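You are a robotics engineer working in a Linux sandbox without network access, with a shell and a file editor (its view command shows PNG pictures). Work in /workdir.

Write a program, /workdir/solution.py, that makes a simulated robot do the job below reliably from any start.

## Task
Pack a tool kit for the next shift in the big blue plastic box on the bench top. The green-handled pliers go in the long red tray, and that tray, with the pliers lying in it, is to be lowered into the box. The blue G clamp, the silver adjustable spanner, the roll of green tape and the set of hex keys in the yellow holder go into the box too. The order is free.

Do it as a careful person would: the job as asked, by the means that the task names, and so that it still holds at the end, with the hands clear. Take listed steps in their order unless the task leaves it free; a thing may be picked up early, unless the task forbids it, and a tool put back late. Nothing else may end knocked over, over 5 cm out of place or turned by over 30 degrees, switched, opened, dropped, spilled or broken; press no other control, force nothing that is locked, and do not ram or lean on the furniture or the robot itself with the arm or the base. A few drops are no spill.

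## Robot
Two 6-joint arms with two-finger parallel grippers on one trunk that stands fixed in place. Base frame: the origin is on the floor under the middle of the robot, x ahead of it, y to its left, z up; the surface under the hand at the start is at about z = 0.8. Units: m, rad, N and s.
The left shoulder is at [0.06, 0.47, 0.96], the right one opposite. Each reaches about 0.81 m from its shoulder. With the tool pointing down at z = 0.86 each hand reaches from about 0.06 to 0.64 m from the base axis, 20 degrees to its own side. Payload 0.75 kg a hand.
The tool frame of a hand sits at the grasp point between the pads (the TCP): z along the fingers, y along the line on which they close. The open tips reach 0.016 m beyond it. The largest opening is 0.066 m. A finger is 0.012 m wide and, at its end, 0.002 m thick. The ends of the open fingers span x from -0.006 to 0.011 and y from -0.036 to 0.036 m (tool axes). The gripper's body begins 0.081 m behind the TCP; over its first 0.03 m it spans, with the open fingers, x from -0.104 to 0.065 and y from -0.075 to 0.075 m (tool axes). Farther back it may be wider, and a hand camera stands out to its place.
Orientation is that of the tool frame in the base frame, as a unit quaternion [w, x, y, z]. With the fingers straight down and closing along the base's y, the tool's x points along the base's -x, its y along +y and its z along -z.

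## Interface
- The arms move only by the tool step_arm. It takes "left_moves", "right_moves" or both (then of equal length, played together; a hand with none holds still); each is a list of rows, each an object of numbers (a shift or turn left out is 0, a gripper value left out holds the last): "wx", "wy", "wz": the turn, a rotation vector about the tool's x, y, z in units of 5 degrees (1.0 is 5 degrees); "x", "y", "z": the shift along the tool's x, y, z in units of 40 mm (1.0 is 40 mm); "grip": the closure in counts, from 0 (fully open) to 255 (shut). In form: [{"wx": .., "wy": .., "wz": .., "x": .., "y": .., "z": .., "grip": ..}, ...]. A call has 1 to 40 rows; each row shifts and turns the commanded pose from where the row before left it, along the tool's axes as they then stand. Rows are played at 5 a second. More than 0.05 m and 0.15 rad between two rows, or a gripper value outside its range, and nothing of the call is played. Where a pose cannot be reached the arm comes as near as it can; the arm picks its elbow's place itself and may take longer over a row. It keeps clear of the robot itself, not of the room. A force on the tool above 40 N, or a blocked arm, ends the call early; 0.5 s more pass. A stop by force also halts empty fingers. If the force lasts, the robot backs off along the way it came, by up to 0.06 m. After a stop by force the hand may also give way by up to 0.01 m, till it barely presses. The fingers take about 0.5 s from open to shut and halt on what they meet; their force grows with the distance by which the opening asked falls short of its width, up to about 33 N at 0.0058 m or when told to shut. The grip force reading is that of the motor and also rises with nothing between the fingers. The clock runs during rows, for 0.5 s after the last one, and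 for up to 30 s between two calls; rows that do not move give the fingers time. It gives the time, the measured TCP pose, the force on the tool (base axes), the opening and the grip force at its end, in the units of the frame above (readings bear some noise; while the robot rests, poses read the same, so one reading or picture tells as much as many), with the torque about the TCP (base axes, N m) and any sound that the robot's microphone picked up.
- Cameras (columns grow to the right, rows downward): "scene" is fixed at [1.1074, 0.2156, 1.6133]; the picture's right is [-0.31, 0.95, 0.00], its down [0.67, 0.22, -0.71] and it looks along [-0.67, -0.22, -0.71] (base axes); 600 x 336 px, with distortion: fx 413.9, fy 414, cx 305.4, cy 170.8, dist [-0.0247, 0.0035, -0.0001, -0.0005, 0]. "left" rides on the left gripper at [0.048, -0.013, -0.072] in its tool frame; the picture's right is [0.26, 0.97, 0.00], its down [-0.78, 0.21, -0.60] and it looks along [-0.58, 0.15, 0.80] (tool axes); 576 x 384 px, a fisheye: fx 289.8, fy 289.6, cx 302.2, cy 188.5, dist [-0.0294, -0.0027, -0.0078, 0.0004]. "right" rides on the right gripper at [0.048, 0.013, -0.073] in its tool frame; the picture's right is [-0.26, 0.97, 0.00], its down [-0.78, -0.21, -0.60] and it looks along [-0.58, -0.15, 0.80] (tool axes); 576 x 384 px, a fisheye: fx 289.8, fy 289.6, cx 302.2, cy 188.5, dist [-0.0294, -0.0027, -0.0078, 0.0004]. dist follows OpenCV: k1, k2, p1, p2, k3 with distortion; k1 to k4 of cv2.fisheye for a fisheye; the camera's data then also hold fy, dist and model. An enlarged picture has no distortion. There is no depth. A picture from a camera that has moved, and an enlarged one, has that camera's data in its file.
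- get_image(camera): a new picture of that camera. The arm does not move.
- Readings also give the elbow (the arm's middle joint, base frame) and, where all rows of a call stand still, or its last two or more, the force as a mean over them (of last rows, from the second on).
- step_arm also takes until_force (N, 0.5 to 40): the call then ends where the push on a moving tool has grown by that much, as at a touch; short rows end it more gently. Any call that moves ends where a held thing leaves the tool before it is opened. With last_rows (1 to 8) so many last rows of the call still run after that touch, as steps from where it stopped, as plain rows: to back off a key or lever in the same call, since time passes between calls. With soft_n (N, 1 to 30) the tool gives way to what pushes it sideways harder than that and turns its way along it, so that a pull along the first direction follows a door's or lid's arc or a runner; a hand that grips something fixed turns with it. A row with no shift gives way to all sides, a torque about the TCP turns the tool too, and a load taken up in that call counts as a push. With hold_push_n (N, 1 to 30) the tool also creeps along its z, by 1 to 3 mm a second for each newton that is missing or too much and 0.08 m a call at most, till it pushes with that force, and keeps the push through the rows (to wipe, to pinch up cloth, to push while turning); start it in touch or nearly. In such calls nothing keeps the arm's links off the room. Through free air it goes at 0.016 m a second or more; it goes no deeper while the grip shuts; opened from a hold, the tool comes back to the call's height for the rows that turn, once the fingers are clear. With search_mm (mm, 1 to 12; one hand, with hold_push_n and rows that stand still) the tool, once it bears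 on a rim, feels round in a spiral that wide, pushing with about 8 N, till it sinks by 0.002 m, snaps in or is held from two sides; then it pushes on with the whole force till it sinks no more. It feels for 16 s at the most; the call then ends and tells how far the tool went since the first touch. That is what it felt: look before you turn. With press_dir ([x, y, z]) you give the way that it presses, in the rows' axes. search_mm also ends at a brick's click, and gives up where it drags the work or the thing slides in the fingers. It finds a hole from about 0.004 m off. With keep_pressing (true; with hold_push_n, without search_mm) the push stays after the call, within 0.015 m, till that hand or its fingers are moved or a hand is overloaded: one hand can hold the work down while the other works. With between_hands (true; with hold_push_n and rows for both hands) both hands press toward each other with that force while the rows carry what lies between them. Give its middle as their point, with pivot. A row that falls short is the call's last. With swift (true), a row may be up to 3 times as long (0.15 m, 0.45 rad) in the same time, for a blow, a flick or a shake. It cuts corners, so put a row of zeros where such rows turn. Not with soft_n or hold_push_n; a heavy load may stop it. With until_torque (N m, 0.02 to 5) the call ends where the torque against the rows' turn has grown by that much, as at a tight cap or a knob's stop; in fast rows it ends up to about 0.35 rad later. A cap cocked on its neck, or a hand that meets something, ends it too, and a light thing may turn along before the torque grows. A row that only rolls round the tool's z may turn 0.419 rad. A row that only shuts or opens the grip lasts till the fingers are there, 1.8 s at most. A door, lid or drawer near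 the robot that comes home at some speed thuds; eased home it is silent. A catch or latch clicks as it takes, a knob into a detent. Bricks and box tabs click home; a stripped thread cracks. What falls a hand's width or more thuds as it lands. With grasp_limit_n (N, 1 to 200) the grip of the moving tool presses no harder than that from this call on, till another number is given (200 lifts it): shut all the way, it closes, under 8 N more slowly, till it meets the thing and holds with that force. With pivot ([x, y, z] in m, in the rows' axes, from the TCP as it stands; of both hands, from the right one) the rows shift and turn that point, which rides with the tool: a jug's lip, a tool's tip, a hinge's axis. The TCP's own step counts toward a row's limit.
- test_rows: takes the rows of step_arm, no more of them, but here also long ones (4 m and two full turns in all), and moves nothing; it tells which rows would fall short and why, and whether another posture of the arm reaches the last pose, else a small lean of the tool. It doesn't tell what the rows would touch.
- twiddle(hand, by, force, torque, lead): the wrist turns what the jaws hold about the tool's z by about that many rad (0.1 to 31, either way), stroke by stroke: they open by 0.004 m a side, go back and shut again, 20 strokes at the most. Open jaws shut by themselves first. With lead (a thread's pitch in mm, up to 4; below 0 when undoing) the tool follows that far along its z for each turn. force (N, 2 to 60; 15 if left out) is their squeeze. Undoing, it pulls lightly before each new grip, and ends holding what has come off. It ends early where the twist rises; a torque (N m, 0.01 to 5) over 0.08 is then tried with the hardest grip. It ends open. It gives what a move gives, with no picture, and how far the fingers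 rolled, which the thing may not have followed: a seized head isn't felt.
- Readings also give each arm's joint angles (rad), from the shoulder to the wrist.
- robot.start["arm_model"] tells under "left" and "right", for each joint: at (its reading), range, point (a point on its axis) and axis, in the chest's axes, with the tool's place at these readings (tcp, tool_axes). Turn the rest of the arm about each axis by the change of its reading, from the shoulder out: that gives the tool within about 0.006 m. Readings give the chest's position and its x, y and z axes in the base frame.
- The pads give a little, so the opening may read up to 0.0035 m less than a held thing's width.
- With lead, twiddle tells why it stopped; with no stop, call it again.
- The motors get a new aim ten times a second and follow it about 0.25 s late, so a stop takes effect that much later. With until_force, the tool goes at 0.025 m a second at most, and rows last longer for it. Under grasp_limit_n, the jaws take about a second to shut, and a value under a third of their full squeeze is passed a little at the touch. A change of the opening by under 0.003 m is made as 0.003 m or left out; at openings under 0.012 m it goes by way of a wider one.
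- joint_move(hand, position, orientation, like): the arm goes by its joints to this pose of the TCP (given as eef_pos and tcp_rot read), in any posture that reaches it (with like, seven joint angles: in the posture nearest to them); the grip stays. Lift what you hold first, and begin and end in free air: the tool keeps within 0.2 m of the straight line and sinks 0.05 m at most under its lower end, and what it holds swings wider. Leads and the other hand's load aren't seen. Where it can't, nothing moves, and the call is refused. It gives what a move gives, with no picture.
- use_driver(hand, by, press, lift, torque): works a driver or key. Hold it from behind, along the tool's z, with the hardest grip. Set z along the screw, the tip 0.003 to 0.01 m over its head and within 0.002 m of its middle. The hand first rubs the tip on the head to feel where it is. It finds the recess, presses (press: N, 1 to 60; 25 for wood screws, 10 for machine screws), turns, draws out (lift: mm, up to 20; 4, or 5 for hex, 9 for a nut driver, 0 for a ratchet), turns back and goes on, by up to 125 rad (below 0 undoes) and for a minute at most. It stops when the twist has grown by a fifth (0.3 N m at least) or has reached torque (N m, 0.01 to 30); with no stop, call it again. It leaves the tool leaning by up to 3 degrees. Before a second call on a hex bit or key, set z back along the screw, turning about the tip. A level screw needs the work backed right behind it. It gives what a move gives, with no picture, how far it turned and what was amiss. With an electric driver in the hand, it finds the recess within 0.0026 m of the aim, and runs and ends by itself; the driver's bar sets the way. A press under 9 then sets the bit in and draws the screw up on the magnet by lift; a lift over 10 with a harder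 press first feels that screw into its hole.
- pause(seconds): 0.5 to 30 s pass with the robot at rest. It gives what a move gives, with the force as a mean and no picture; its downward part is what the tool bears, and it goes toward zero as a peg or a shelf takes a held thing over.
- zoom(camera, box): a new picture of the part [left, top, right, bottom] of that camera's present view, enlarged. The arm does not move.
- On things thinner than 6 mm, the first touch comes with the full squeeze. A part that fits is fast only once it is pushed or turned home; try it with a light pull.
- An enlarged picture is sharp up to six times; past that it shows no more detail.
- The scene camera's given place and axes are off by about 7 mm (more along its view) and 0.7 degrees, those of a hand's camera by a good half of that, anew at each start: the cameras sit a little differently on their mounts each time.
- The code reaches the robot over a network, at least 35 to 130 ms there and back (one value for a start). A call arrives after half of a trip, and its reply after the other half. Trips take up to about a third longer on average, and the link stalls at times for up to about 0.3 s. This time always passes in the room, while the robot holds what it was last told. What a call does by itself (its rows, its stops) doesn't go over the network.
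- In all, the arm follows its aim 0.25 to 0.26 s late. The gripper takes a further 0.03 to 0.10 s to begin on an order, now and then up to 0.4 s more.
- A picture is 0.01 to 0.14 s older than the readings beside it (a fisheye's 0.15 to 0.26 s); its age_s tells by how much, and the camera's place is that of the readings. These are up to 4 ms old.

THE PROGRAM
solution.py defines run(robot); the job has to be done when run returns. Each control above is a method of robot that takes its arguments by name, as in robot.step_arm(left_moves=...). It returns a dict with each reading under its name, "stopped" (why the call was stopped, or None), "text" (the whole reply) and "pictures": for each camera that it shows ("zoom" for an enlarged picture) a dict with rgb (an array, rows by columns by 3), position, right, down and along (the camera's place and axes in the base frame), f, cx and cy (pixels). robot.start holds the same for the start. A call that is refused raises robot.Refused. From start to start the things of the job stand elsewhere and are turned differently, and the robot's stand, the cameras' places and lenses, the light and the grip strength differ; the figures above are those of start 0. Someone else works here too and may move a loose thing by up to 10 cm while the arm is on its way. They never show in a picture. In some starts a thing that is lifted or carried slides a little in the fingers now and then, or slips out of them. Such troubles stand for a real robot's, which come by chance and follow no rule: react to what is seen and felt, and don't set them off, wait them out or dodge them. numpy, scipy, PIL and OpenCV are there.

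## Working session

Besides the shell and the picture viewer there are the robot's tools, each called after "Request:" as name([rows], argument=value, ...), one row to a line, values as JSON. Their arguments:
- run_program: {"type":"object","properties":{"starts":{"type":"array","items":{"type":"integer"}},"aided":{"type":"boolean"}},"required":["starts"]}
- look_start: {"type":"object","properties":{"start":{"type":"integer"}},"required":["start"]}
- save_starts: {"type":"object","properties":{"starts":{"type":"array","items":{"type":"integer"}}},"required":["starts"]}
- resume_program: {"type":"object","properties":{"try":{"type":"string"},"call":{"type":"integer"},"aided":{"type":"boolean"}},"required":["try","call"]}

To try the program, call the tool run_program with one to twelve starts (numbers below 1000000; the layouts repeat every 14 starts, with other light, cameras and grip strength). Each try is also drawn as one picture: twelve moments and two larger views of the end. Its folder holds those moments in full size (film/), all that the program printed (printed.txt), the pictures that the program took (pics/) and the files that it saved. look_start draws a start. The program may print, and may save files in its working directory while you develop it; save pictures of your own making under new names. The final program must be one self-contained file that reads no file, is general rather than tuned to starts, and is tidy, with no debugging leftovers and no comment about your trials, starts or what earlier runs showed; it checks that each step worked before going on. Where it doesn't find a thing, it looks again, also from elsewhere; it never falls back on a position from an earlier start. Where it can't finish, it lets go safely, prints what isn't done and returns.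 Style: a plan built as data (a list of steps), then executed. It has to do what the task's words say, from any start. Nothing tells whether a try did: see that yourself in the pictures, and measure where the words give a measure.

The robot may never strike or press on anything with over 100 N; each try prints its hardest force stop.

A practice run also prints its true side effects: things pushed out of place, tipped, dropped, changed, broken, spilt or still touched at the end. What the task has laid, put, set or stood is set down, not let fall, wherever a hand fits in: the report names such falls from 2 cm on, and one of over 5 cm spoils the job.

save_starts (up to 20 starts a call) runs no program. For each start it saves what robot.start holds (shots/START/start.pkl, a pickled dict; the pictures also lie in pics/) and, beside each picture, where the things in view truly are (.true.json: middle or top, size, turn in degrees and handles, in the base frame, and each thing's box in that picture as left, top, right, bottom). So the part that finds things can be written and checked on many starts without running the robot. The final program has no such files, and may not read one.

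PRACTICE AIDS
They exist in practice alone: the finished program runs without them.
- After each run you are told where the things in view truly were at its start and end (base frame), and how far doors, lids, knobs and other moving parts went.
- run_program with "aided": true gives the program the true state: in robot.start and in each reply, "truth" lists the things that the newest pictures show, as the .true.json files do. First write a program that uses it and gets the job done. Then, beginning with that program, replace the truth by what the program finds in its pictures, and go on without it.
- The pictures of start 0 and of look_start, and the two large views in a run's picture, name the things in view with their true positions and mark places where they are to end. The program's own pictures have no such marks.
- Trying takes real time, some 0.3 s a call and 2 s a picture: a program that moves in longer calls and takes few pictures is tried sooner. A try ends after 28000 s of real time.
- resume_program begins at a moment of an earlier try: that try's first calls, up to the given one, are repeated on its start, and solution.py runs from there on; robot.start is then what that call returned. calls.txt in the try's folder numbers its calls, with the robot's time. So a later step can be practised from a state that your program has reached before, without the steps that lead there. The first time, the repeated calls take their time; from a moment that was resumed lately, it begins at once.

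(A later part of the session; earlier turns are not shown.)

```bash
cd /workdir/dev; wc -l p1.py p2.py p3.py; cat p1.py
```

```text
  548 p1.py
  581 p2.py
  416 p3.py
 1545 total
"""Pack the tool kit into the blue box.

The things are found by matching their outlines in the pictures.  One Kalman
filter holds where they lie together with the errors of the scene camera and of
both arms, so every look with a hand camera also corrects that arm.  Grips and
places in the box are chosen together, for reach and for clearance.  The job is
the list PLAN at the end; each step is checked, and repeated if it did not hold.

Poses are 4 x 4 matrices in the base frame.  The hand frame is the tool frame
turned upright: it is the identity with the fingers down, closing along y.
"""
import functools
import itertools
from contextlib import suppress
from dataclasses import dataclass, field, replace

import cv2
import numpy as np
from numpy.linalg import inv, norm
from scipy import ndimage
from scipy.spatial.transform import Rotation

MM = 0.001
DEG = np.pi / 180
BENCH = 0.8                                 # height of the bench top
WORK_AREA = ((0.17, 0.92), (-0.70, 0.78))   # x and y range in which things are sought
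SIDES = ("left", "right")


# ---------------------------------------------------------------- geometry

def turn(vector):
    return Rotation.from_rotvec(vector).as_matrix()


def frame(rotation=np.eye(3), at=(0, 0, 0)):
    pose = np.eye(4)
    pose[:3, :3], pose[:3, 3] = rotation, at
    return pose


def shift(x=0.0, y=0.0, z=0.0):
    return frame(at=(x, y, z))


def flat(x, y, yaw, z=0.0):
    return frame(turn([0, 0, yaw]), (x, y, z))


def twist(vector):
    return frame(turn(vector[3:]), vector[:3])


def untwist(pose):
    return np.r_[pose[:3, 3], Rotation.from_matrix(pose[:3, :3]).as_rotvec()]


def apply(pose, points):
    return np.asarray(points) @ pose[:3, :3].T + pose[:3, 3]


def yaw_of(pose):
    """The turn about the vertical that is left when the lean is taken out."""
    return np.arctan2(pose[..., 1, 0] - pose[..., 0, 1], pose[..., 0, 0] + pose[..., 1, 1])


def wrap(angle, period=2 * np.pi):
    return (angle + period / 2) % period - period / 2


def ramp(value, low, high):
    return np.clip((value - low) / (high - low), 0, 1)


def spread(*deviations):
    """The covariance of three shifts (mm) and three turns (degrees)."""
    return np.diag((np.array(deviations) * np.repeat([MM, DEG], 3)) ** 2)


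def nudge(pose, by):
    """The pose shifted, and turned about its own origin, along the base's axes."""
    return frame(by[:3, :3] @ pose[:3, :3], pose[:3, 3] + by[:3, 3])


HEADINGS = np.arange(0, 360, 15) * DEG
DIRECTIONS = np.c_[np.cos(HEADINGS), np.sin(HEADINGS)]
QUARTER = len(HEADINGS) // 4


def extents(points):
    """How far the points reach toward each of the HEADINGS."""
    return (points[:, :2] @ DIRECTIONS.T).max(0)


# ---------------------------------------------------------------- shapes (convex parts, in mm)

def block(xs, ys, zs):
    return np.array(list(itertools.product(xs, ys, zs)), float)


def prism(corners, zs):
    return np.array([(x, y, z) for x, y in corners for z in zs], float)


def rounded(length, width, radius, zs, at=(0, 0), steps=5):
    angles = np.concatenate([np.linspace(0, 90, steps) + 90 * k for k in range(4)]) * DEG
    centres = np.repeat([[1, 1], [-1, 1], [-1, -1], [1, -1]], steps, 0)
    centres = centres * [length / 2 - radius, width / 2 - radius] + at
    return prism(centres + radius * np.c_[np.cos(angles), np.sin(angles)], zs)


def drum(xs, y, z, radius):
    angles = np.arange(0, 360, 22.5) * DEG
    return np.array([(x, y + radius * np.cos(a), z + radius * np.sin(a)) for x in xs for a in angles])


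def tube(nodes):
    """Parts along nodes of (x, y, z, level radius, upright radius)."""
    k = np.arange(60) + 0.5
    z, around = 1 - k / 30, k * np.pi * (3 - 5 ** 0.5)
    ball = 1.025 * np.c_[np.sqrt(1 - z * z) * np.cos(around), np.sqrt(1 - z * z) * np.sin(around), z]
    balls = [np.array(node[:3]) + ball * (node[3], node[3], node[4]) for node in nodes]
    return [np.vstack(pair) for pair in zip(balls, balls[1:])]


def bend(x, y, radius, start):
    return [(x + radius * np.cos(a), y + radius * np.sin(a)) for a in (start - np.arange(0, 91, 30)) * DEG]


def mirrored(parts):
    return [part * [1, -1, 1] for part in parts]


def both_sides(parts):
    return parts + mirrored(parts)


def metres(parts):
    return [part * MM for part in parts]


def walk(loop, step):
    """Evenly spaced points round a closed polygon, and its direction at each."""
    sides = np.roll(loop, -1, 0) - loop
    lengths = norm(sides, axis=1) + 1e-12
    ends = np.r_[0, np.cumsum(lengths)]
    along = np.arange(min(step, ends[-1]) / 2, ends[-1], step)
    k = np.searchsorted(ends, along) - 1
    ways = sides[k] / lengths[k, None]
    return loop[k] + ways * (along - ends[k])[:, None], ways


def hull(points, seen_as=None):
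    plane = points[:, :2] if seen_as is None else seen_as
    return points[cv2.convexHull(plane.astype(np.float32), returnPoints=False).ravel()]


def outline(parts, eye, step):
    """Points on the silhouette of the parts as seen from an eye above them, and its direction."""
    def cast(points):
        return (points[:, :2] - eye[:2]) / np.maximum(eye[2] - points[:, 2:], MM)

    loops = [hull(part, cast(part)) for part in parts]
    walks = [walk(loop, step) for loop in loops]
    owner = np.concatenate([np.full(len(w[0]), k) for k, w in enumerate(walks)])
    points, ways = (np.vstack(column) for column in zip(*walks))
    along = cast(points + ways * 1e-4) - cast(points)
    along /= norm(along, axis=1, keepdims=True) + 1e-15
    outside = cast(points) + along[:, ::-1] * [1, -1] * 0.4 * MM / max(eye[2], 0.03)
    keep = np.ones(len(points), bool)
    for k, loop in enumerate(loops):
        corners = cast(loop)
        sides = np.roll(corners, -1, 0) - corners
        cross = sides[:, 0] * (outside[:, 1:] - corners[:, 1]) - sides[:, 1] * (outside[:, :1] - corners[:, 0])
        keep &= ~((cross >= 0).all(1) & (owner != k))
    return points[keep], ways[keep]


@dataclass(frozen=True)
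class Grip:
    """A place to take a thing by: the pinch point and the hand's yaw in the thing's frame."""
    x: float
    y: float
    yaw: float
    width: float            # of the thing between the fingers
    opening: float          # of the fingers on the way down
    tip_height: float       # of the fingertips over what the thing lies on
    cost: float = 0.0
    pitch: float = 40.0     # largest lean about the closing line, degrees
    roll: float = 20.0      # largest lean across it, degrees


@dataclass(eq=False)
class Shape:
    """A thing as it lies in one way; its origin is under its middle."""
    colour: str
    seen: list                                      # the parts that have this colour
    bare: list = field(default_factory=list)        # its other parts
    holes: list = field(default_factory=list)       # loops that bound the colour from within
    grips: list = field(default_factory=list)
    period: float = 2 * np.pi                       # of its symmetry about the vertical
    hollow: tuple = None                            # inner length, width and floor height

    def __post_init__(self):
        self.corners = np.vstack(self.seen + self.bare)
        self.height = self.corners[:, 2].max()
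        self.extents = extents(self.corners)
        self.radius = self.extents.max()
        self.contours = {}
        self.prisms = [(extents(part), part[:, 2].max()) for part in self.seen + self.bare]

    def inset(self, points):
        """How far points lie within the inner walls of a hollow shape."""
        return (np.array(self.hollow[:2]) / 2 - np.abs(points[..., :2])).min(-1)

    def distance(self, points):
        """How near the points come to the shape, or to the walls of a hollow one."""
        along = points[:, :2] @ DIRECTIONS.T
        if self.hollow:
            return np.max([(along - self.extents).max(1), self.inset(points), points[:, 2] - self.height], 0).min()
        return min(np.maximum((along - sides).max(1), points[:, 2] - top).min() for sides, top in self.prisms)

    def hides(self, points, eye):
        """Which points the walls of a hollow shape hide from an eye."""
        share = np.clip((self.height - points[:, 2:]) / np.maximum(eye[2] - points[:, 2:], MM), 0, 1)
        ray = points + (eye - points) * share * np.linspace(0.25, 1, 4)[:, None, None]
        blocked = (np.abs(ray[..., :2]) < self.extents[[0, QUARTER]] + 2 * MM).all(-1).any(0)
        return np.where(self.inset(points) > -2 * MM, self.inset(ray[-1]) < 0, blocked & (share[:, 0] > 0))

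    def contour(self, eye, step):
        pieces = [outline(self.seen, eye, step)] + [walk(hole[::-1], step) for hole in self.holes]
        return (np.vstack(column) for column in zip(*pieces))

    def rough_contour(self, eye, step):
        """The contour for an eye near this one, kept for reuse."""
        height = 2.0 ** (np.round(2 * np.log2(eye[2])) / 2)
        key = (*(np.round(3 * eye[:2] / eye[2]) / 3 * height), height)
        if key not in self.contours:
            self.contours[key] = tuple(self.contour(np.array(key), step))
        return self.contours[key]

    def turned_over(self):
        return replace(self, seen=mirrored(self.seen), bare=mirrored(self.bare),
                       grips=[replace(grip, y=-grip.y, yaw=-grip.yaw) for grip in self.grips])


BOX = Shape(
    "blue", metres([rounded(311, 411, 20, (115, 120)), rounded(298.5, 398.5, 14, (3, 115))]),
    period=np.pi, hollow=(0.290, 0.390, 0.005))

TRAY = Shape(
    "red", metres([rounded(229.5, 64.7, 10, (3, 24.3))]),
    period=np.pi, hollow=(0.225, 0.060, 0.003))

PLIERS = Shape(
    "green",
    metres(both_sides(tube([(x, y, 8.5, r, 1.25 * r) for x, y, r in (
        (-80, 20.5, 6.5), (-60, 21, 6.5), (-40, 21, 6.5), (-15, 18.5, 6.8), (9, 14.8, 8.2))]))),
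    bare=metres(both_sides([prism([(16, 0), (16, 18), (36, 11.5), (36, 0)], (3, 14)),
                            prism([(36, 0), (36, 11.5), (68, 12), (87, 5), (87, 0)], (2, 15))])),
    grips=[Grip(0.029, 0, 0, 0.031, 0.060, 0.0035, pitch=25, roll=0),
           Grip(0.031, 0, 0, 0.030, 0.038, 0.0055, 1.0, pitch=25, roll=0)])

CLAMP = Shape(
    "violet",
    metres(tube([(x, y, 12, 10.5, 10) for x, y in
                 [(-36, -12)] + bend(-11, 14, 25, 180) + bend(62, 14, 25, 90) + [(87, -12)]])
           + [drum((-47, -25), -20.5, 12.5, 12), drum((74, 82), -20.5, 12.5, 11.5)]),
    bare=metres([drum((-97, 18), -20.5, 12.5, 5.5), drum((18, 27), -20.5, 12.5, 11),
                 block((-92, -86), (-50, 10), (10, 16))]),
    grips=[Grip(0.014, 0.039, 0, 0.021, 0.046, 0.003, roll=24),
           Grip(-0.036, 0.006, 90 * DEG, 0.021, 0.050, 0.003, 4.0)])

SPANNER = Shape(
    "steel",
    metres([rounded(125, 19, 9.4, (2.5, 7), at=(-41, 1)),
            prism([(8, -8.5), (8, 10.5), (38, 14), (44, -13)], (3.5, 9)),
            prism([(35, 6), (39.5, 21), (45.5, 25.5), (70.5, 28), (74, 0), (64, -24), (50.5, -18), (43, -13)], (4, 12)),
            prism([(70, 28), (83.5, 24.5), (95.5, 15), (103, 0), (72, 9)], (5, 11)),
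            prism([(71.5, -3), (97, -13), (85.5, -24), (75.5, -27.5), (63.5, -24)], (5, 11))]),
    grips=[Grip(0.018, 0.001, 0, 0.021, 0.055, 0.001, roll=8)])

TAPE = Shape(
    "green", metres([rounded(62, 62, 31, (1, 19), steps=9)]),
    holes=metres([rounded(41, 41, 20.5, (19,), steps=9)]), period=0.0,
    grips=[Grip(0.024 * np.cos(a), 0.024 * np.sin(a), a + 90 * DEG, 0.0135, 0.038, 0.005, pitch=45, roll=10)
           for a in np.arange(0, 360, 30) * DEG])

HEX_KEYS = Shape(
    "yellow",
    metres(both_sides([block((-51.5, 51.5), (13, 18), (2, 27.5))]) + [block((-42, 38), (-13, 13), (2, 21.5))]),
    period=np.pi, grips=[Grip(0, 0, 0, 0.036, 0.066, 0.005, roll=30)])

HEX_KEYS_ON_SIDE = Shape(
    "yellow", metres([block((-52, 52), (-14, 14), (1, 36))]),
    period=np.pi, grips=[Grip(0, 0, 0, 0.028, 0.060, 0.002, roll=20)])

SHAPES = {
    "box": [BOX],
    "tray": [TRAY],
    "pliers": [PLIERS],
    "clamp": [CLAMP, CLAMP.turned_over()],
    "spanner": [SPANNER, SPANNER.turned_over()],
    "tape": [TAPE],
    "hex keys": [HEX_KEYS, HEX_KEYS_ON_SIDE],
}

TIP = 0.016                 # the fingertips' depth under the TCP
FULL_OPENING = 0.066


def finger_wedges(opening):
    """The straight lower parts of both fingers, in the hand frame."""
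    wedge = np.vstack([block((-8.0, 1.85), (0.07, 1.87), (-16,)),
                       block((-21.2,), (4.5, 30.7), (50,)), block((25.2,), (6.4, 18), (50,))])
    return both_sides([wedge * MM + [0, opening / 2, 0]])


def finger_blocks(opening):
    """Two blocks for each finger that cover all of it, in the hand frame."""
    lower = np.vstack([block((-8, 2), (0, 2), (-16,)), block((-21, 23), (3, 26), (40,))])
    knuckle = block((-31, 31), (3, 27), (38, 68))
    return both_sides([part * MM + [0, opening / 2, 0] for part in (lower, knuckle)])


HAND_BLOCKS = metres([
    block((-20, 25), (-75, 75), (66, 86)),          # rail
    block((-33, 38), (-75, 75), (86, 112)),         # its plate
    block((-66, -33), (-28, 28), (56, 90)),         # hand camera
    block((38, 116), (-25, 25), (95, 155)),         # bracket
    block((-32, 38), (-40, 40), (112, 215))])       # wrist


# ---------------------------------------------------------------- pictures

def sample(image, pixels, outside=np.nan):
    grid = pixels.astype(np.float32).reshape(-1, pixels.shape[-2], 2)
    values = cv2.remap(image, grid[..., 0], grid[..., 1], cv2.INTER_LINEAR,
                       borderMode=cv2.BORDER_CONSTANT, borderValue=outside)
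    return values.reshape(pixels.shape[:-1] + image.shape[2:])


class View:
    """One picture, white-balanced, with its lens and a mask of what it cannot show."""

    def __init__(self, picture, white=None):
        self.picture = picture
        self.f = picture["f"]
        axes = np.c_[picture["right"], picture["down"], picture["along"]]
        self.stated = frame(Rotation.from_matrix(axes).as_matrix(), picture["position"])
        rgb = cv2.GaussianBlur(picture["rgb"].astype(np.float32), (0, 0), 0.7)
        high, low = rgb.max(2), rgb.min(2)
        grey = (high - low < 0.25 * high) & (high > 60) & (high < 240)
        if white is None:
            white = np.median(rgb[grey], 0) if grey.sum() > 2000 else np.full(3, 140.0)
        self.white = white
        self.rgb = rgb * (white.mean() / white).astype(np.float32)
        self.blind = np.zeros(high.shape, np.float32)
        if picture.get("model") == "fisheye":
            rows, columns = np.indices(high.shape)
            self.blind[np.hypot(columns - picture["cx"], rows - picture["cy"]) > 1.0 * self.f] = 1
        self.maps = {}

    def pixels(self, points):
        """Where points, given in the camera's frame, show in the picture."""
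        x, y, z = np.moveaxis(points, -1, 0)
        model, k = self.picture.get("model"), self.picture.get("dist")
        if model == "fisheye":
            across = np.hypot(x, y) + 1e-12
            angle = np.minimum(np.arctan2(across, z), 1.45)
            gain = angle * np.polyval([k[3], k[2], k[1], k[0], 1], angle ** 2) / across
            u, v = x * gain, y * gain
        else:
            u, v = x / np.maximum(z, MM), y / np.maximum(z, MM)
            if k is not None:
                r2 = np.minimum(u * u + v * v, 2)
                gain = np.polyval([k[4], k[1], k[0], 1], r2)
                u, v = (u * gain + 2 * k[2] * u * v + k[3] * (r2 + 2 * u * u),
                        v * gain + 2 * k[3] * u * v + k[2] * (r2 + 2 * v * v))
        return np.stack([self.picture["cx"] + self.f * u,
                         self.picture["cy"] + self.picture.get("fy", self.f) * v], -1)

    def cover(self, parts, pose, margin=4):
        """Mark as blind what these parts hide; pose is theirs in the camera's frame."""
        mask = np.zeros(self.blind.shape, np.uint8)
        for part in parts:
            points, _ = outline([part], inv(pose)[:3, 3], 2 * MM)
            if len(points) > 2:
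                cv2.fillPoly(mask, [self.pixels(apply(pose, points)).round().astype(np.int32)], 1)
        self.blind = np.maximum(self.blind, cv2.dilate(mask, np.ones((2 * margin + 1,) * 2, np.uint8)))

    def colour(self, name):
        """How much each pixel has of the named colour; an edge of it is a step of about 1."""
        if name not in self.maps:
            r, g, b = cv2.split(self.rgb)
            high = self.rgb.max(2)
            scale = high + 15
            rules = {
                "green": lambda: ramp((g - np.maximum(r, b)) / scale, 0.06, 0.26),
                "red": lambda: ramp((r - np.maximum(g, b)) / scale, 0.15, 0.45) * (1 - ramp(g / (r + 1), 0.55, 0.7)),
                "yellow": lambda: ramp((np.minimum(r, 1.25 * g) - b) / scale, 0.15, 0.45) * ramp(g / (r + 1), 0.5, 0.65),
                "blue": lambda: ramp((b - r) / scale, 0.10, 0.36),
                "violet": lambda: ramp((b - r) / scale, 0.10, 0.36) * 2 * ramp((b - g) / (abs(b - r) + 1), 0.52, 0.76),
                "black": lambda: 1 - ramp(high / self.white.mean(), 0.25, 0.6),
                "steel": lambda: 2 * np.log(self.rgb.min(2) + 15),
            }
            self.maps[name] = rules[name]().astype(np.float32)
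        return self.maps[name]

    def edges(self, colour, pose, points, ways, reach):
        """Seek the colour's edge across a contour, up to reach pixels away.

        Gives for each point the edge's distance outward, whether one was found, whether the
        point is in view, and by how many pixels it moves outward for a shift in its own frame.
        """
        at = self.pixels(apply(pose, points))
        moves = np.stack([self.pixels(apply(pose, points + axis * 1e-5)) - at for axis in np.eye(3)], 1) / 1e-5
        along = np.einsum("ni,nij->nj", ways, moves)
        out = along[:, ::-1] * [-1, 1] / (norm(along, axis=1, keepdims=True) + 1e-12)
        span = 2 if reach < 8 else 3
        steps = np.arange(-reach - span, reach + span + 1)
        line = at[:, None] + out[:, None] * steps[:, None]
        values = sample(self.colour(colour), line)
        values[~(sample(self.blind, line) < 0.5)] = np.nan
        count = 2 * reach + 1
        fall = sum(values[:, span - k:][:, :count] - values[:, span + k:][:, :count]
                   for k in range(1, span + 1)) / span
        in_view = np.isfinite(fall[:, reach])
        fall, steps = np.nan_to_num(fall), steps[span:-span]
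        if colour == "steel":
            fall = np.maximum(fall, -0.6 * fall)
        best = np.argmax(np.minimum(fall, 1.2) * (1 - 0.5 * (steps / (reach + 1)) ** 2), 1)
        found = in_view & (fall[np.arange(len(at)), best] > 0.3)
        fine = steps[best, None] + np.arange(-3, 3.1, 0.5)
        rgb = sample(self.rgb, at[:, None] + out[:, None] * fine[..., None], 0)
        contrast = rgb[:, 1:2] - rgb[:, -2:-1]
        if colour == "steel":
            contrast = rgb[:, 4:5] - rgb[:, -5:-4]
        elif colour != "black":
            contrast -= contrast.mean(2, keepdims=True)
        slope = ((rgb[:, :-2] - rgb[:, 2:]) * contrast).sum(2)
        slope = np.maximum(slope - 0.6 * slope.max(1, keepdims=True), 0) + 1e-9
        distance = (slope * fine[:, 1:-1]).sum(1) / slope.sum(1)
        return distance, found, in_view, np.einsum("nij,nj->ni", moves, out)


@dataclass
class Match:
    """A shape fitted into a picture."""
    pose: np.ndarray            # in the camera's frame
    noise: np.ndarray           # covariance of what the edges alone say, as a twist of that pose
    offset: np.ndarray          # the twist that they still ask for
    support: float              # share of the contour in view that lies on an edge
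    in_view: float              # share of the contour that is in view

    @property
    def score(self):
        return self.support * min(self.in_view / 0.6, 1) ** 0.5


def fit(view, colour, contour, pose, covariance, reach, hidden=None, pivot=np.eye(4)):
    """Move a contour onto the picture's edges; covariance says how far it may shift and turn about pivot."""
    start, stiffness = pose, inv(covariance)
    for reach in [r for r in (40, 30, 22, 16, 11, 8, 6) if r <= reach] + [5, 4, 3, 3]:
        eye = inv(pose)[:3, 3]
        points, ways = contour(eye, max(1.5 * MM, 3 * norm(eye) / view.f))
        distance, found, in_view, gain = view.edges(colour, pose, points, ways, reach)
        if hidden is not None:
            in_view &= ~hidden(apply(pose, points))
        found &= in_view
        gain = gain @ pivot[:3, :3]
        jacobian = np.c_[gain, np.cross(apply(inv(pivot), points), gain)]
        weight = found / (1 + (3 * distance / reach) ** 2) / 1.5 ** 2
        information, pull = jacobian.T @ (jacobian * weight[:, None]), jacobian.T @ (weight * distance)
        step = np.linalg.solve(information + stiffness, pull + stiffness @ untwist(inv(pose @ pivot) @ start @ pivot))
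        pose = pose @ pivot @ twist(step) @ inv(pivot)
    slack = max(1.5, 1.2 * MM * view.f / norm(eye))
    support = (found & (np.abs(distance) < slack)).sum() / max(in_view.sum(), 1)
    noise = inv(information + np.eye(6))
    return Match(pose, noise, noise @ (pull - information @ step), support, in_view.mean())


def candidates(view, camera, shape, level, area, hidden):
    """Likely poses of a shape lying at this level, from a top view of the area."""
    cell = np.clip(shape.radius / 45, 1.5 * MM, 5 * MM)
    height = level + shape.height / 2
    border = shape.radius + 0.1
    xs, ys = (np.arange(low - border, high + border, cell) for low, high in area)
    ground = np.stack([*np.meshgrid(xs, ys), np.full((len(ys), len(xs)), height)], -1)
    in_camera = apply(inv(camera), ground)
    pixels = view.pixels(in_camera)
    usable = sample(view.blind, pixels) < 0.5
    if hidden is not None:
        usable &= ~hidden(in_camera.reshape(-1, 3)).reshape(usable.shape)
    top = np.where(usable, sample(view.colour(shape.colour), pixels), np.float32(np.nan))
    gx, gy = (np.nan_to_num(cv2.Sobel(top, cv2.CV_32F, *order)) / 8 for order in ((1, 0), (0, 1)))
    size = np.hypot(gx, gy) + 1e-6
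    gx, gy, strength = gx / size, gy / size, ramp(size, 0.02, 0.12)
    if shape.colour == "steel":
        high = view.rgb.max(2)
        grey = ((high - view.rgb.min(2) < 0.2 * high) & (high > 0.5 * view.white.mean())).astype(np.float32)
        strength *= cv2.dilate(sample(grey, pixels, 0), np.ones((3, 3)))
        gx, gy, cue = gx * gx - gy * gy, 2 * gx * gy, strength * ramp(size, 0.05, 0.4)
    else:
        cue = np.nan_to_num(top)
    edge_field = cv2.GaussianBlur(np.dstack([gx, gy]) * strength[..., None], (0, 0), 1.3)
    cue = cv2.GaussianBlur(cue, (0, 0), shape.radius / cell / 4)
    cue -= 0.7 * cv2.blur(cue, (2 * int(1.3 * shape.radius / cell) + 1,) * 2)
    inner = (np.abs(xs - xs.mean()) < np.ptp(area[0]) / 2 + 0.04) & \
            (np.abs(ys - ys.mean()) < np.ptp(area[1]) / 2 + 0.04)[:, None]
    cue = cue * inner
    peaks = np.argwhere((cue == ndimage.maximum_filter(cue, int(shape.radius / cell))) & (cue > 0.03))
    peaks = peaks[np.argsort(-cue[tuple(peaks.T)])][:10]
    yaws = np.arange(0, shape.period, max(5 * DEG, 0.011 / shape.radius)) if shape.period else [0.0]
    half = int((shape.radius + shape.height) / cell) + 2
    window = half + int(0.85 * shape.radius / cell)
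    edge_field = np.pad(edge_field, ((window, window), (window, window), (0, 0)))
    results = []
    for row, column in peaks:
        patch = edge_field[row:row + 2 * window + 1, column:column + 2 * window + 1]
        eye = camera[:3, 3] - ground[row, column]
        scored = []
        for yaw in yaws:
            lying = flat(0, 0, yaw, -shape.height / 2)
            points, ways = shape.rough_contour(apply(inv(lying), eye), 1.5 * cell)
            near, far = (apply(lying, p) for p in (points, points + ways * 1e-4))
            near, far = (eye[:2] + (p[:, :2] - eye[:2]) * eye[2] / (eye[2] - p[:, 2:]) for p in (near, far))
            inward = np.arctan2(*(far - near).T[::-1]) + np.pi / 2
            inward *= 2 if shape.colour == "steel" else 1
            template = np.zeros((2 * half + 1, 2 * half + 1, 2), np.float32)
            u, v = np.clip((near / cell).round().astype(int) + half, 0, 2 * half).T
            template[v, u] = np.c_[np.cos(inward), np.sin(inward)] / len(u)
            _, score, _, (u, v) = cv2.minMaxLoc(cv2.matchTemplate(patch, template, cv2.TM_CCORR))
            x, y = ground[row, column, :2] + (np.array([u, v]) + half - window) * cell
            scored.append((score, flat(x, y, yaw, level)))
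        results += sorted(scored, key=lambda item: -item[0])[:2]
    return [pose for score, pose in sorted(results, key=lambda item: -item[0])[:6] if score > 0.06]


def calibrate_mount(view, mount, opening):
    """The hand camera's true pose in the hand frame, from where it sees the fingers."""
    def contour(eye, _):
        points, ways = outline(finger_wedges(opening), eye, MM)
        straight = points[:, 2] < np.where(points[:, 0] < -0.004, 0.022, 0.042)
        return points[straight], ways[straight]

    match = fit(view, "black", contour, inv(mount), spread(3.5, 3.5, 3.5, 0.25, 0.25, 0.25), 40, pivot=mount)
    return inv(match.pose)
```

```bash
cd /workdir/dev; cat p2.py | head -420
```

```text
# ---------------------------------------------------------------- the map

LEVEL = spread(60, 60, 0.6, 0.3, 0.3, 40)       # a thing that lies flat, but anywhere
ASKEW = spread(60, 60, 12, 10, 10, 40)          # one that may lie on another
JUST_LAID = spread(6, 6, 1.5, 1.5, 1.5, 4)
CERTAIN, SURE, LIKELY = 0.88, 0.7, 0.5          # scores of a match


@dataclass(eq=False)
class Shot:
    """A view, with the sensor that took it and where that was said to be."""
    view: View
    sensor: str
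    anchor: np.ndarray      # the scene camera's stated pose, or the hand's reading
    mount: np.ndarray       # the camera in the anchor's frame


class Map:
    """Kalman filter over the poses of the things and the errors of the scene camera and the arms."""

    def __init__(self):
        names = ["scene", *SIDES, *SHAPES]
        self.slots = {name: np.arange(6 * k, 6 * k + 6) for k, name in enumerate(names)}
        self.poses = {name: np.eye(4) for name in names}
        self.shapes = {}                        # of the things whose place is known
        self.covariance = np.zeros((6 * len(names),) * 2)
        self.loosen("scene", spread(9, 9, 9, 0.7, 0.7, 0.7))
        for side in SIDES:
            self.loosen(side, spread(4, 4, 4, 2.5, 2.5, 2.5))

    def loosen(self, name, covariance):
        self.covariance[np.ix_(self.slots[name], self.slots[name])] += covariance

    def put(self, name, shape, pose, covariance):
        self.covariance[self.slots[name]] = self.covariance[:, self.slots[name]] = 0
        self.shapes[name], self.poses[name] = shape, pose
        self.loosen(name, covariance)

    def forget(self, name):
        self.shapes.pop(name, None)

    def camera(self, shot):
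        return nudge(shot.anchor, self.poses[shot.sensor]) @ shot.mount

    def within(self, pose, holder):
        """Whether a pose lies inside the walls of the box or the tray."""
        if holder not in self.shapes:
            return False
        shape, at = self.shapes[holder], (inv(self.poses[holder]) @ pose)[:3, 3]
        return shape.inset(at) > 0 and at[2] < shape.height

    def fits(self, shape, pose, holder):
        """Whether a shape at this pose is wholly in the box or the tray."""
        corners, walls = apply(inv(self.poses[holder]) @ pose, shape.corners), self.shapes[holder]
        return walls.inset(corners).min() > -0.005 and corners[:, 2].max() < walls.height + 0.007

    def seated(self, name, holder):
        return {name, holder} <= self.shapes.keys() and self.fits(self.shapes[name], self.poses[name], holder)

    def contents(self, holder):
        """The things that lie in a thing."""
        if holder not in self.shapes or not self.shapes[holder].hollow:
            return []
        return [name for name in self.shapes if name not in (holder, "box") and self.within(self.poses[name], holder)]

    def level(self, name, pose):
        """The height of what the named thing would lie on there."""
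        for holder in ("tray", "box"):
            if name not in (holder, "box") and self.within(pose, holder):
                return self.poses[holder][2, 3] + self.shapes[holder].hollow[2]
        return BENCH

    def hidden(self, shot, name):
        """A test for points, in the camera's frame, that walls hide from it."""
        walls = [(self.shapes[holder], inv(self.poses[holder]) @ self.camera(shot))
                 for holder in ("box", "tray") if holder in self.shapes and name not in (holder, "box")]
        if not walls:
            return None
        return lambda points: np.any([shape.hides(apply(pose, points), pose[:3, 3]) for shape, pose in walls], 0)

    def sensitivity(self, shot, name):
        """How the thing's pose in the picture changes with each state of the filter."""
        pose = self.poses[name]
        lever = pose[:3, 3] - shot.anchor[:3, 3]
        back = np.kron(np.eye(2), pose[:3, :3].T)
        carry = np.eye(6)
        carry[:3, 3:] = np.cross(np.eye(3), lever).T
        jacobian = np.zeros((6, len(self.covariance)))
        jacobian[:, self.slots[name]], jacobian[:, self.slots[shot.sensor]] = back, -back @ carry
        return jacobian

    def absorb(self, shot, name, match, gate=30):
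        """Take in a match, unless it contradicts the map."""
        eye = inv(match.pose)[:3, 3]
        noise = 2 * match.noise + spread(0.6, 0.6, 0.6, 0.6, 0.6, 0.4)
        noise[:3, :3] += np.outer(eye, eye) * 0.007 ** 2
        before, change = dict(self.poses), np.zeros(len(self.covariance))
        for _ in range(3):
            jacobian = self.sensitivity(shot, name)
            miss = untwist(inv(self.poses[name]) @ self.camera(shot) @ match.pose) + match.offset + jacobian @ change
            weight = inv(jacobian @ self.covariance @ jacobian.T + noise)
            gain = self.covariance @ jacobian.T @ weight
            change = gain @ miss
            self.poses = {key: nudge(pose, twist(change[self.slots[key]])) for key, pose in before.items()}
        if miss @ weight @ miss > gate:
            self.poses = before
            return False
        self.covariance -= gain @ jacobian @ self.covariance
        self.covariance = (self.covariance + self.covariance.T) / 2
        return True

    def adopt(self, shot, name, shape, match):
        """Take in a match as a fresh sighting, wherever the thing was thought to be."""
        pose = self.camera(shot) @ match.pose
        yaw, before, contents = yaw_of(pose), self.poses[name], self.contents(name)
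        if shape.period:
            yaw = yaw_of(before) + wrap(yaw - yaw_of(before), shape.period)
        lying = flat(*pose[:2, 3], yaw, self.level(name, pose))
        for covariance, gate in ((LEVEL, 30), (ASKEW, np.inf)):
            self.put(name, shape, lying, covariance)
            if self.absorb(shot, name, match, gate):
                break
        for other in contents:
            self.put(other, self.shapes[other], self.poses[name] @ inv(before) @ self.poses[other], JUST_LAID)

    def track(self, shot, name):
        """Match a thing near where it is thought to be; gives the match and whether it was taken in."""
        shape, pose = self.shapes[name], inv(self.camera(shot)) @ self.poses[name]
        jacobian = self.sensitivity(shot, name)
        covariance = jacobian @ self.covariance @ jacobian.T + spread(2, 2, 2, 1, 1, 1)
        doubt = np.sqrt(np.diag(covariance))
        reach = 2.5 * (doubt[:3].max() + doubt[3:].max() * shape.radius) * shot.view.f / norm(pose[:3, 3])
        match = fit(shot.view, shape.colour, shape.contour, pose, covariance, reach, self.hidden(shot, name))
        return match, match.support > SURE and match.in_view > 0.15 and self.absorb(shot, name, match)

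    def seek(self, shot, name, area):
        """The shapes and matches by which a thing may show in an area, the best first."""
        camera, hidden, found = self.camera(shot), self.hidden(shot, name), []
        for shape in SHAPES[name]:
            for pose in candidates(shot.view, camera, shape, BENCH, area, hidden):
                pose[2, 3] = self.level(name, pose)
                match = fit(shot.view, shape.colour, shape.contour, inv(camera) @ pose,
                            spread(20, 20, 8, 2, 2, 9), 11, hidden)
                found.append((shape, match))
                if match.score > CERTAIN:
                    return found[-1:]
        return sorted(found, key=lambda item: -item[1].score)


def around(pose, reach):
    return tuple((centre - reach, centre + reach) for centre in pose[:2, 3])


# ---------------------------------------------------------------- the arms

UPRIGHT = np.diag([-1.0, 1, -1, 1])         # between the tool frame and the hand frame
UPPER_ARM, FOREARM, WRIST = 0.306, 0.300, 0.200
EASY_REACH, REACH = 0.570, 0.592            # from the shoulder to the wrist
ROW_KEYS, ROW_UNITS = ("x", "y", "z", "wx", "wy", "wz"), np.repeat([0.04, 5 * DEG], 3)
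CRUISE = BENCH + 0.185                      # height of the TCP on its way
TOUCH = 17.0                                # upward force that is more than the joints' friction, N


class Trouble(Exception):
    """A step did not go as planned."""


class Link:
    """The robot, with its latest readings."""

    def __init__(self, robot):
        self.robot, self.readings = robot, robot.start

    def call(self, control, **arguments):
        try:
            reply = getattr(self.robot, control)(**arguments)
        except self.robot.Refused as refusal:
            raise Trouble(f"{control} was refused: {refusal}") from refusal
        if "left_eef_pos" in reply:
            self.readings = reply
        return reply


class Arm:
    """One arm, moved by the true poses of its hand."""

    def __init__(self, side, link, chart):
        self.side, self.link, self.chart = side, link, chart
        self.load = None                    # the Load that it carries
        self.lead = np.zeros(6)             # of the joints' aims, against their friction
        start = link.readings
        chest = frame(np.transpose(start["chest axes"]), start["chest position"])
        self.shoulder = apply(chest, start["arm_model"][side]["point"][1])
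        self.sign = 1 if side == "left" else -1
        self.home = flat(self.shoulder[0] + 0.22, self.shoulder[1] - 0.07 * self.sign, 0, BENCH + 0.27)
        self.mount = inv(self.reading) @ View(start["pictures"][side]).stated
        self.mount[:3, 3] = (-0.048, -0.0128 * self.sign, 0.0725)

    @property
    def reading(self):
        w, *xyz = self.read("tcp_rot")
        return frame(Rotation.from_quat([*xyz, w]).as_matrix(), self.read("eef_pos")) @ UPRIGHT

    @property
    def pose(self):
        return nudge(self.reading, self.chart.poses[self.side])

    def read(self, name):
        return self.link.readings[f"{self.side}_{name}"]

    def parts(self):
        """The hand and the forearm as convex parts in the base frame."""
        ends = np.array([self.read("elbow"), apply(self.pose, (0, 0, WRIST))])
        hand = [apply(self.pose, part) for part in HAND_BLOCKS + finger_blocks(self.read("width"))]
        return hand + tube([(*end, 0.045, 0.045) for end in ends])

    def as_read(self, poses):
        """The readings at which the hand truly has these poses."""
        error, poses = self.chart.poses[self.side], np.array(poses)
        poses[..., :3, :3] = error[:3, :3].T @ poses[..., :3, :3]
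        poses[..., :3, 3] -= error[:3, 3]
        return poses

    def span(self, readings):
        """From the shoulder to the wrist."""
        return readings[..., :3, 3] + WRIST * readings[..., :3, 2] - self.shoulder

    def joints(self, readings):
        """Heading, rise of the upper arm, bend of the elbow, and the wrist's roll, pitch and turn."""
        span = self.span(readings)
        length = norm(span, axis=-1)
        bend = np.arccos(np.clip((length ** 2 - UPPER_ARM ** 2 - FOREARM ** 2) / (2 * UPPER_ARM * FOREARM), -1, 1))
        rise = np.arcsin(span[..., 2] / length) + np.arctan2(np.sin(bend), UPPER_ARM / FOREARM + np.cos(bend))
        heading = np.arctan2(span[..., 1], span[..., 0])
        x, y, z = np.moveaxis(readings[..., :3, :3], (-2, -1), (0, 1))
        x, y = np.cos(heading) * x + np.sin(heading) * y, np.cos(heading) * y - np.sin(heading) * x
        x, z = np.cos(rise - bend) * x + np.sin(rise - bend) * z, np.cos(rise - bend) * z - np.sin(rise - bend) * x
        wrist = np.arctan2(-y[2], z[2]), np.arcsin(np.clip(x[2], -1, 1)), np.arctan2(-x[1], x[0])
        return np.stack([heading, rise, bend, *wrist], -1)

    def reading_at(self, joints):
        heading, rise, bend = joints[:3]
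        upper_arm = frame(turn([0, 0, heading]) @ turn([0, -rise, 0]), self.shoulder) @ shift(x=UPPER_ARM)
        forearm = frame(turn([0, bend, 0])) @ shift(x=FOREARM)
        return upper_arm @ forearm @ frame(Rotation.from_euler("XYZ", joints[3:]).as_matrix()) @ shift(z=-WRIST)

    def friction(self, reading):
        """How far each joint's aim has to lead it before it moves; the shoulder's grows with its load."""
        return np.array([1.5, 2 + 36 * norm(self.span(reading)[:2]), 6, 0, 3, 3]) * 1e-3

    def strain(self, poses):
        """How hard these poses are on the arm's reach and its wrist; infinite if out of range."""
        readings = self.as_read(poses)
        length = norm(self.span(readings), axis=-1)
        *_, roll, pitch, yaw = np.moveaxis(self.joints(readings), -1, 0)
        bent = np.arccos(-np.sin(pitch))
        turned = np.abs(yaw) + 0.5 * np.abs(roll)
        cost = 1.5 * ramp(length, 0.53, REACH) ** 2 + 5 * ramp(length, EASY_REACH, REACH) ** 2
        cost += ramp(turned, 60 * DEG, 140 * DEG) ** 2 + ramp(bent, 1.8, 2.1)
        possible = (0.17 < length) & (length < REACH) & (turned < 140 * DEG) & (0.4 < bent) & (bent < 2.1)
        return np.where(possible, cost, np.inf)

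    def drawn_in(self, pose, reach, span=None):
        """The pose, moved level toward the shoulder as far as this reach asks."""
        span = self.span(self.as_read(pose)) if span is None else span
        excess = max(0, 1 - np.sqrt(max(reach ** 2 - span[2] ** 2, 0)) / norm(span[:2]))
        return shift(*(-excess * span[:2])) @ pose

    def line(self, start, goal, pace):
        """Readings from start to goal: straight, and turning the way that the wrist allows."""
        ends = []
        for reading in (start, goal):
            heading = np.arctan2(*self.span(reading)[1::-1])
            yaw = heading + wrap(yaw_of(reading) - heading)
            ends.append(np.r_[untwist(frame(turn([0, 0, -yaw]) @ reading[:3, :3], reading[:3, 3])), yaw])
        change = ends[1] - ends[0]
        count = int(max(norm(change[:3]) / pace, norm(change[3:]) / (4 * pace))) + 1
        between = [ends[0] + change * share for share in np.arange(1, count + 1) / count]
        between = [frame(turn([0, 0, p[6]]) @ turn(p[3:6]), p[:3]) for p in between]
        reach = np.clip(max(norm(self.span(start)), norm(self.span(goal))), EASY_REACH, REACH + 0.003)
        return [self.drawn_in(reading, reach, self.span(reading)) for reading in between]

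    def play(self, rows, **options):
        """Play rows; gives why they were stopped, if they were."""
        for first in range(0, len(rows), 40):
            before = self.reading
            reply = self.link.call("step_arm", **{self.side + "_moves": rows[first:first + 40]}, **options)
            moved = untwist(inv(before) @ self.reading)
            self.chart.loosen(self.side, spread(3, 3, 3, 1, 1, 1) * (norm(moved[:3]) / 0.3 + norm(moved[3:]) / 1.5))
            if reply["stopped"]:
                return reply["stopped"]
        return None

    def move(self, goal, pace, **options):
        """Go to a pose, leading each joint by its friction; gives why the arm was stopped, if it was."""
        path = [self.reading] + self.line(self.reading, self.as_read(goal), pace)
        joints, lead = self.joints(np.array(path)), self.lead
        aims = [self.reading_at(joints[0] + lead)]
        for reading, before, after in zip(path[1:], joints, joints[1:]):
            lead = np.clip(lead + 12 * (after - before), -self.friction(reading), self.friction(reading))
            aims.append(self.reading_at(after + lead))
        rows = []
        for before, after, bend in zip(aims, aims[1:], np.diff(joints[:, 2])):
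            step = untwist(UPRIGHT @ inv(before) @ after @ UPRIGHT)
            parts = int(max(norm(step[:3]) / 0.045, norm(step[3:]) / 0.14, abs(bend) / 0.1)) + 1
            rows += [dict(zip(ROW_KEYS, (step / parts / ROW_UNITS).tolist()))] * parts
        stopped = self.play(rows + [{}] * 2, **options)
        reached, friction = self.joints(self.reading), self.friction(self.reading)
        lead = np.clip(lead + (joints[-1] - reached) * (np.abs(reached - joints[0]) < 0.02), -friction, friction)
        self.lead = np.zeros(6) if stopped else lead
        self.check_grip()
        return stopped

    def check_grip(self):
        if self.load and self.read("width") < 0.4 * self.load.width:
            raise Trouble(f"the {self.unload(LEVEL)} slipped out of the fingers")

    def unload(self, covariance):
        """Put the load on the map as lying under the hand; gives its name."""
        load, chart, self.load = self.load, self.chart, None
        lying = self.pose @ inv(load.holds()[1].pose)
        lying[2, 3] = BENCH
        lying = flat(*lying[:2, 3], yaw_of(lying), chart.level(load.hold.name, lying))
        chart.put(load.hold.name, load.hold.shape, lying, covariance)
        for name, (shape, pose) in load.contents.items():
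            chart.put(name, shape, lying @ pose, covariance)
        return load.hold.name

    def go(self, goal, pace=0.03):
        """Go to a pose in free air; with the arm stretched, its own friction may stop it on the way."""
        for slower in (1, 2, 3):
            stopped = self.move(goal, pace / slower)
            if not stopped:
                return
            if norm(self.span(self.reading)) < EASY_REACH - 0.02:
                break
        raise Trouble(f"the {self.side} arm was stopped: {stopped}")

    def lower(self, goal):
        """Go down to a pose or until a touch; gives how much is left."""
        stalls = 0
        while stalls < 2:
            height = self.pose[2, 3]
            guard = np.clip(TOUCH - self.read("contact_force")[2], 6, 35)
            if not self.move(goal, 0.03, until_force=float(guard)) or self.pose[2, 3] < goal[2, 3] + 0.006:
                break
            stalls += self.pose[2, 3] > height - 0.006
        return self.pose[2, 3] - goal[2, 3]

    def settle(self, goal, tolerance, tries=4):
        """Correct the hand's pose until it is at the goal."""
        for _ in range(tries):
            miss = untwist(inv(self.pose) @ goal)
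            if norm(miss[:3]) < tolerance and norm(miss[3:]) < tolerance / 0.12:
                return
            self.go(goal)

    def fingers(self, opening, **options):
        count = float(np.clip(255 * (1 - opening / FULL_OPENING), 0, 255))
        return self.play([{"grip": count}, {}], **options)


# ---------------------------------------------------------------- choosing grips and places

def wire(part, step=0.01):
    """Points along the edges of a block."""
    pairs = [(a, a | bit) for a in range(8) for bit in (1, 2, 4) if not a & bit]
    return np.vstack([np.linspace(part[a], part[b], int(norm(part[a] - part[b]) / step) + 2) for a, b in pairs])


BODY = np.vstack([wire(part) for part in HAND_BLOCKS])
PINCH = np.array([-0.003, 0, -0.012])       # where the fingers press, in the hand frame
ROOM = 0.09                                 # from the box, for an upright hand to work beside it


def hand_points(opening):
    return np.vstack([BODY] + [wire(part, 0.006) for part in finger_blocks(opening)])


def crowding(gap, least, wanted):
    """The cost of a gap: none if it is as wanted, infinite under the least."""
    return np.where(gap < least, np.inf, 3 * (1 - ramp(gap, least, wanted)) ** 2)


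@dataclass(eq=False)
class Hold:
    """An arm's hand on a thing."""
    arm: Arm
    name: str
    shape: Shape
    grip: Grip
    pose: np.ndarray        # of the hand in the thing's frame
    cost: float


@dataclass(eq=False)
class Load:
    """A thing that is being carried."""
    hold: Hold              # as it was taken
    pose: np.ndarray        # of the hand in the thing's frame, as last seen
    width: float            # of the fingers when they had shut on it
    origin: np.ndarray      # of the thing where it was taken
    contents: dict          # the shapes, and the poses in its frame, of what lies in it

    def holds(self):
        """Two ways to set it down: held level as it hangs, or left to be turned level by the floor."""
        pinch = apply(self.hold.pose, PINCH)
        slide = self.hold.pose @ inv(self.pose)
        level = frame(turn([0, 0, yaw_of(slide)]), apply(slide, pinch)) @ shift(*-pinch)
        droop = np.arccos(min(slide[2, 2], 1))
        headroom = crowding(apply(self.pose, BODY)[:, 2].min(), 0.008, 0.025)
        return [replace(self.hold, pose=self.pose, cost=headroom),
                replace(self.hold, pose=inv(level) @ self.hold.pose, cost=(droop / (8 * DEG)) ** 2)]


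def hand_on(grip, flip, pitch, roll):
    """The hand's pose in a thing's frame, at a grip and with a lean in degrees."""
    rotation = Rotation.from_euler("ZYX", [grip.yaw + flip, pitch * DEG, roll * DEG]).as_matrix()
```

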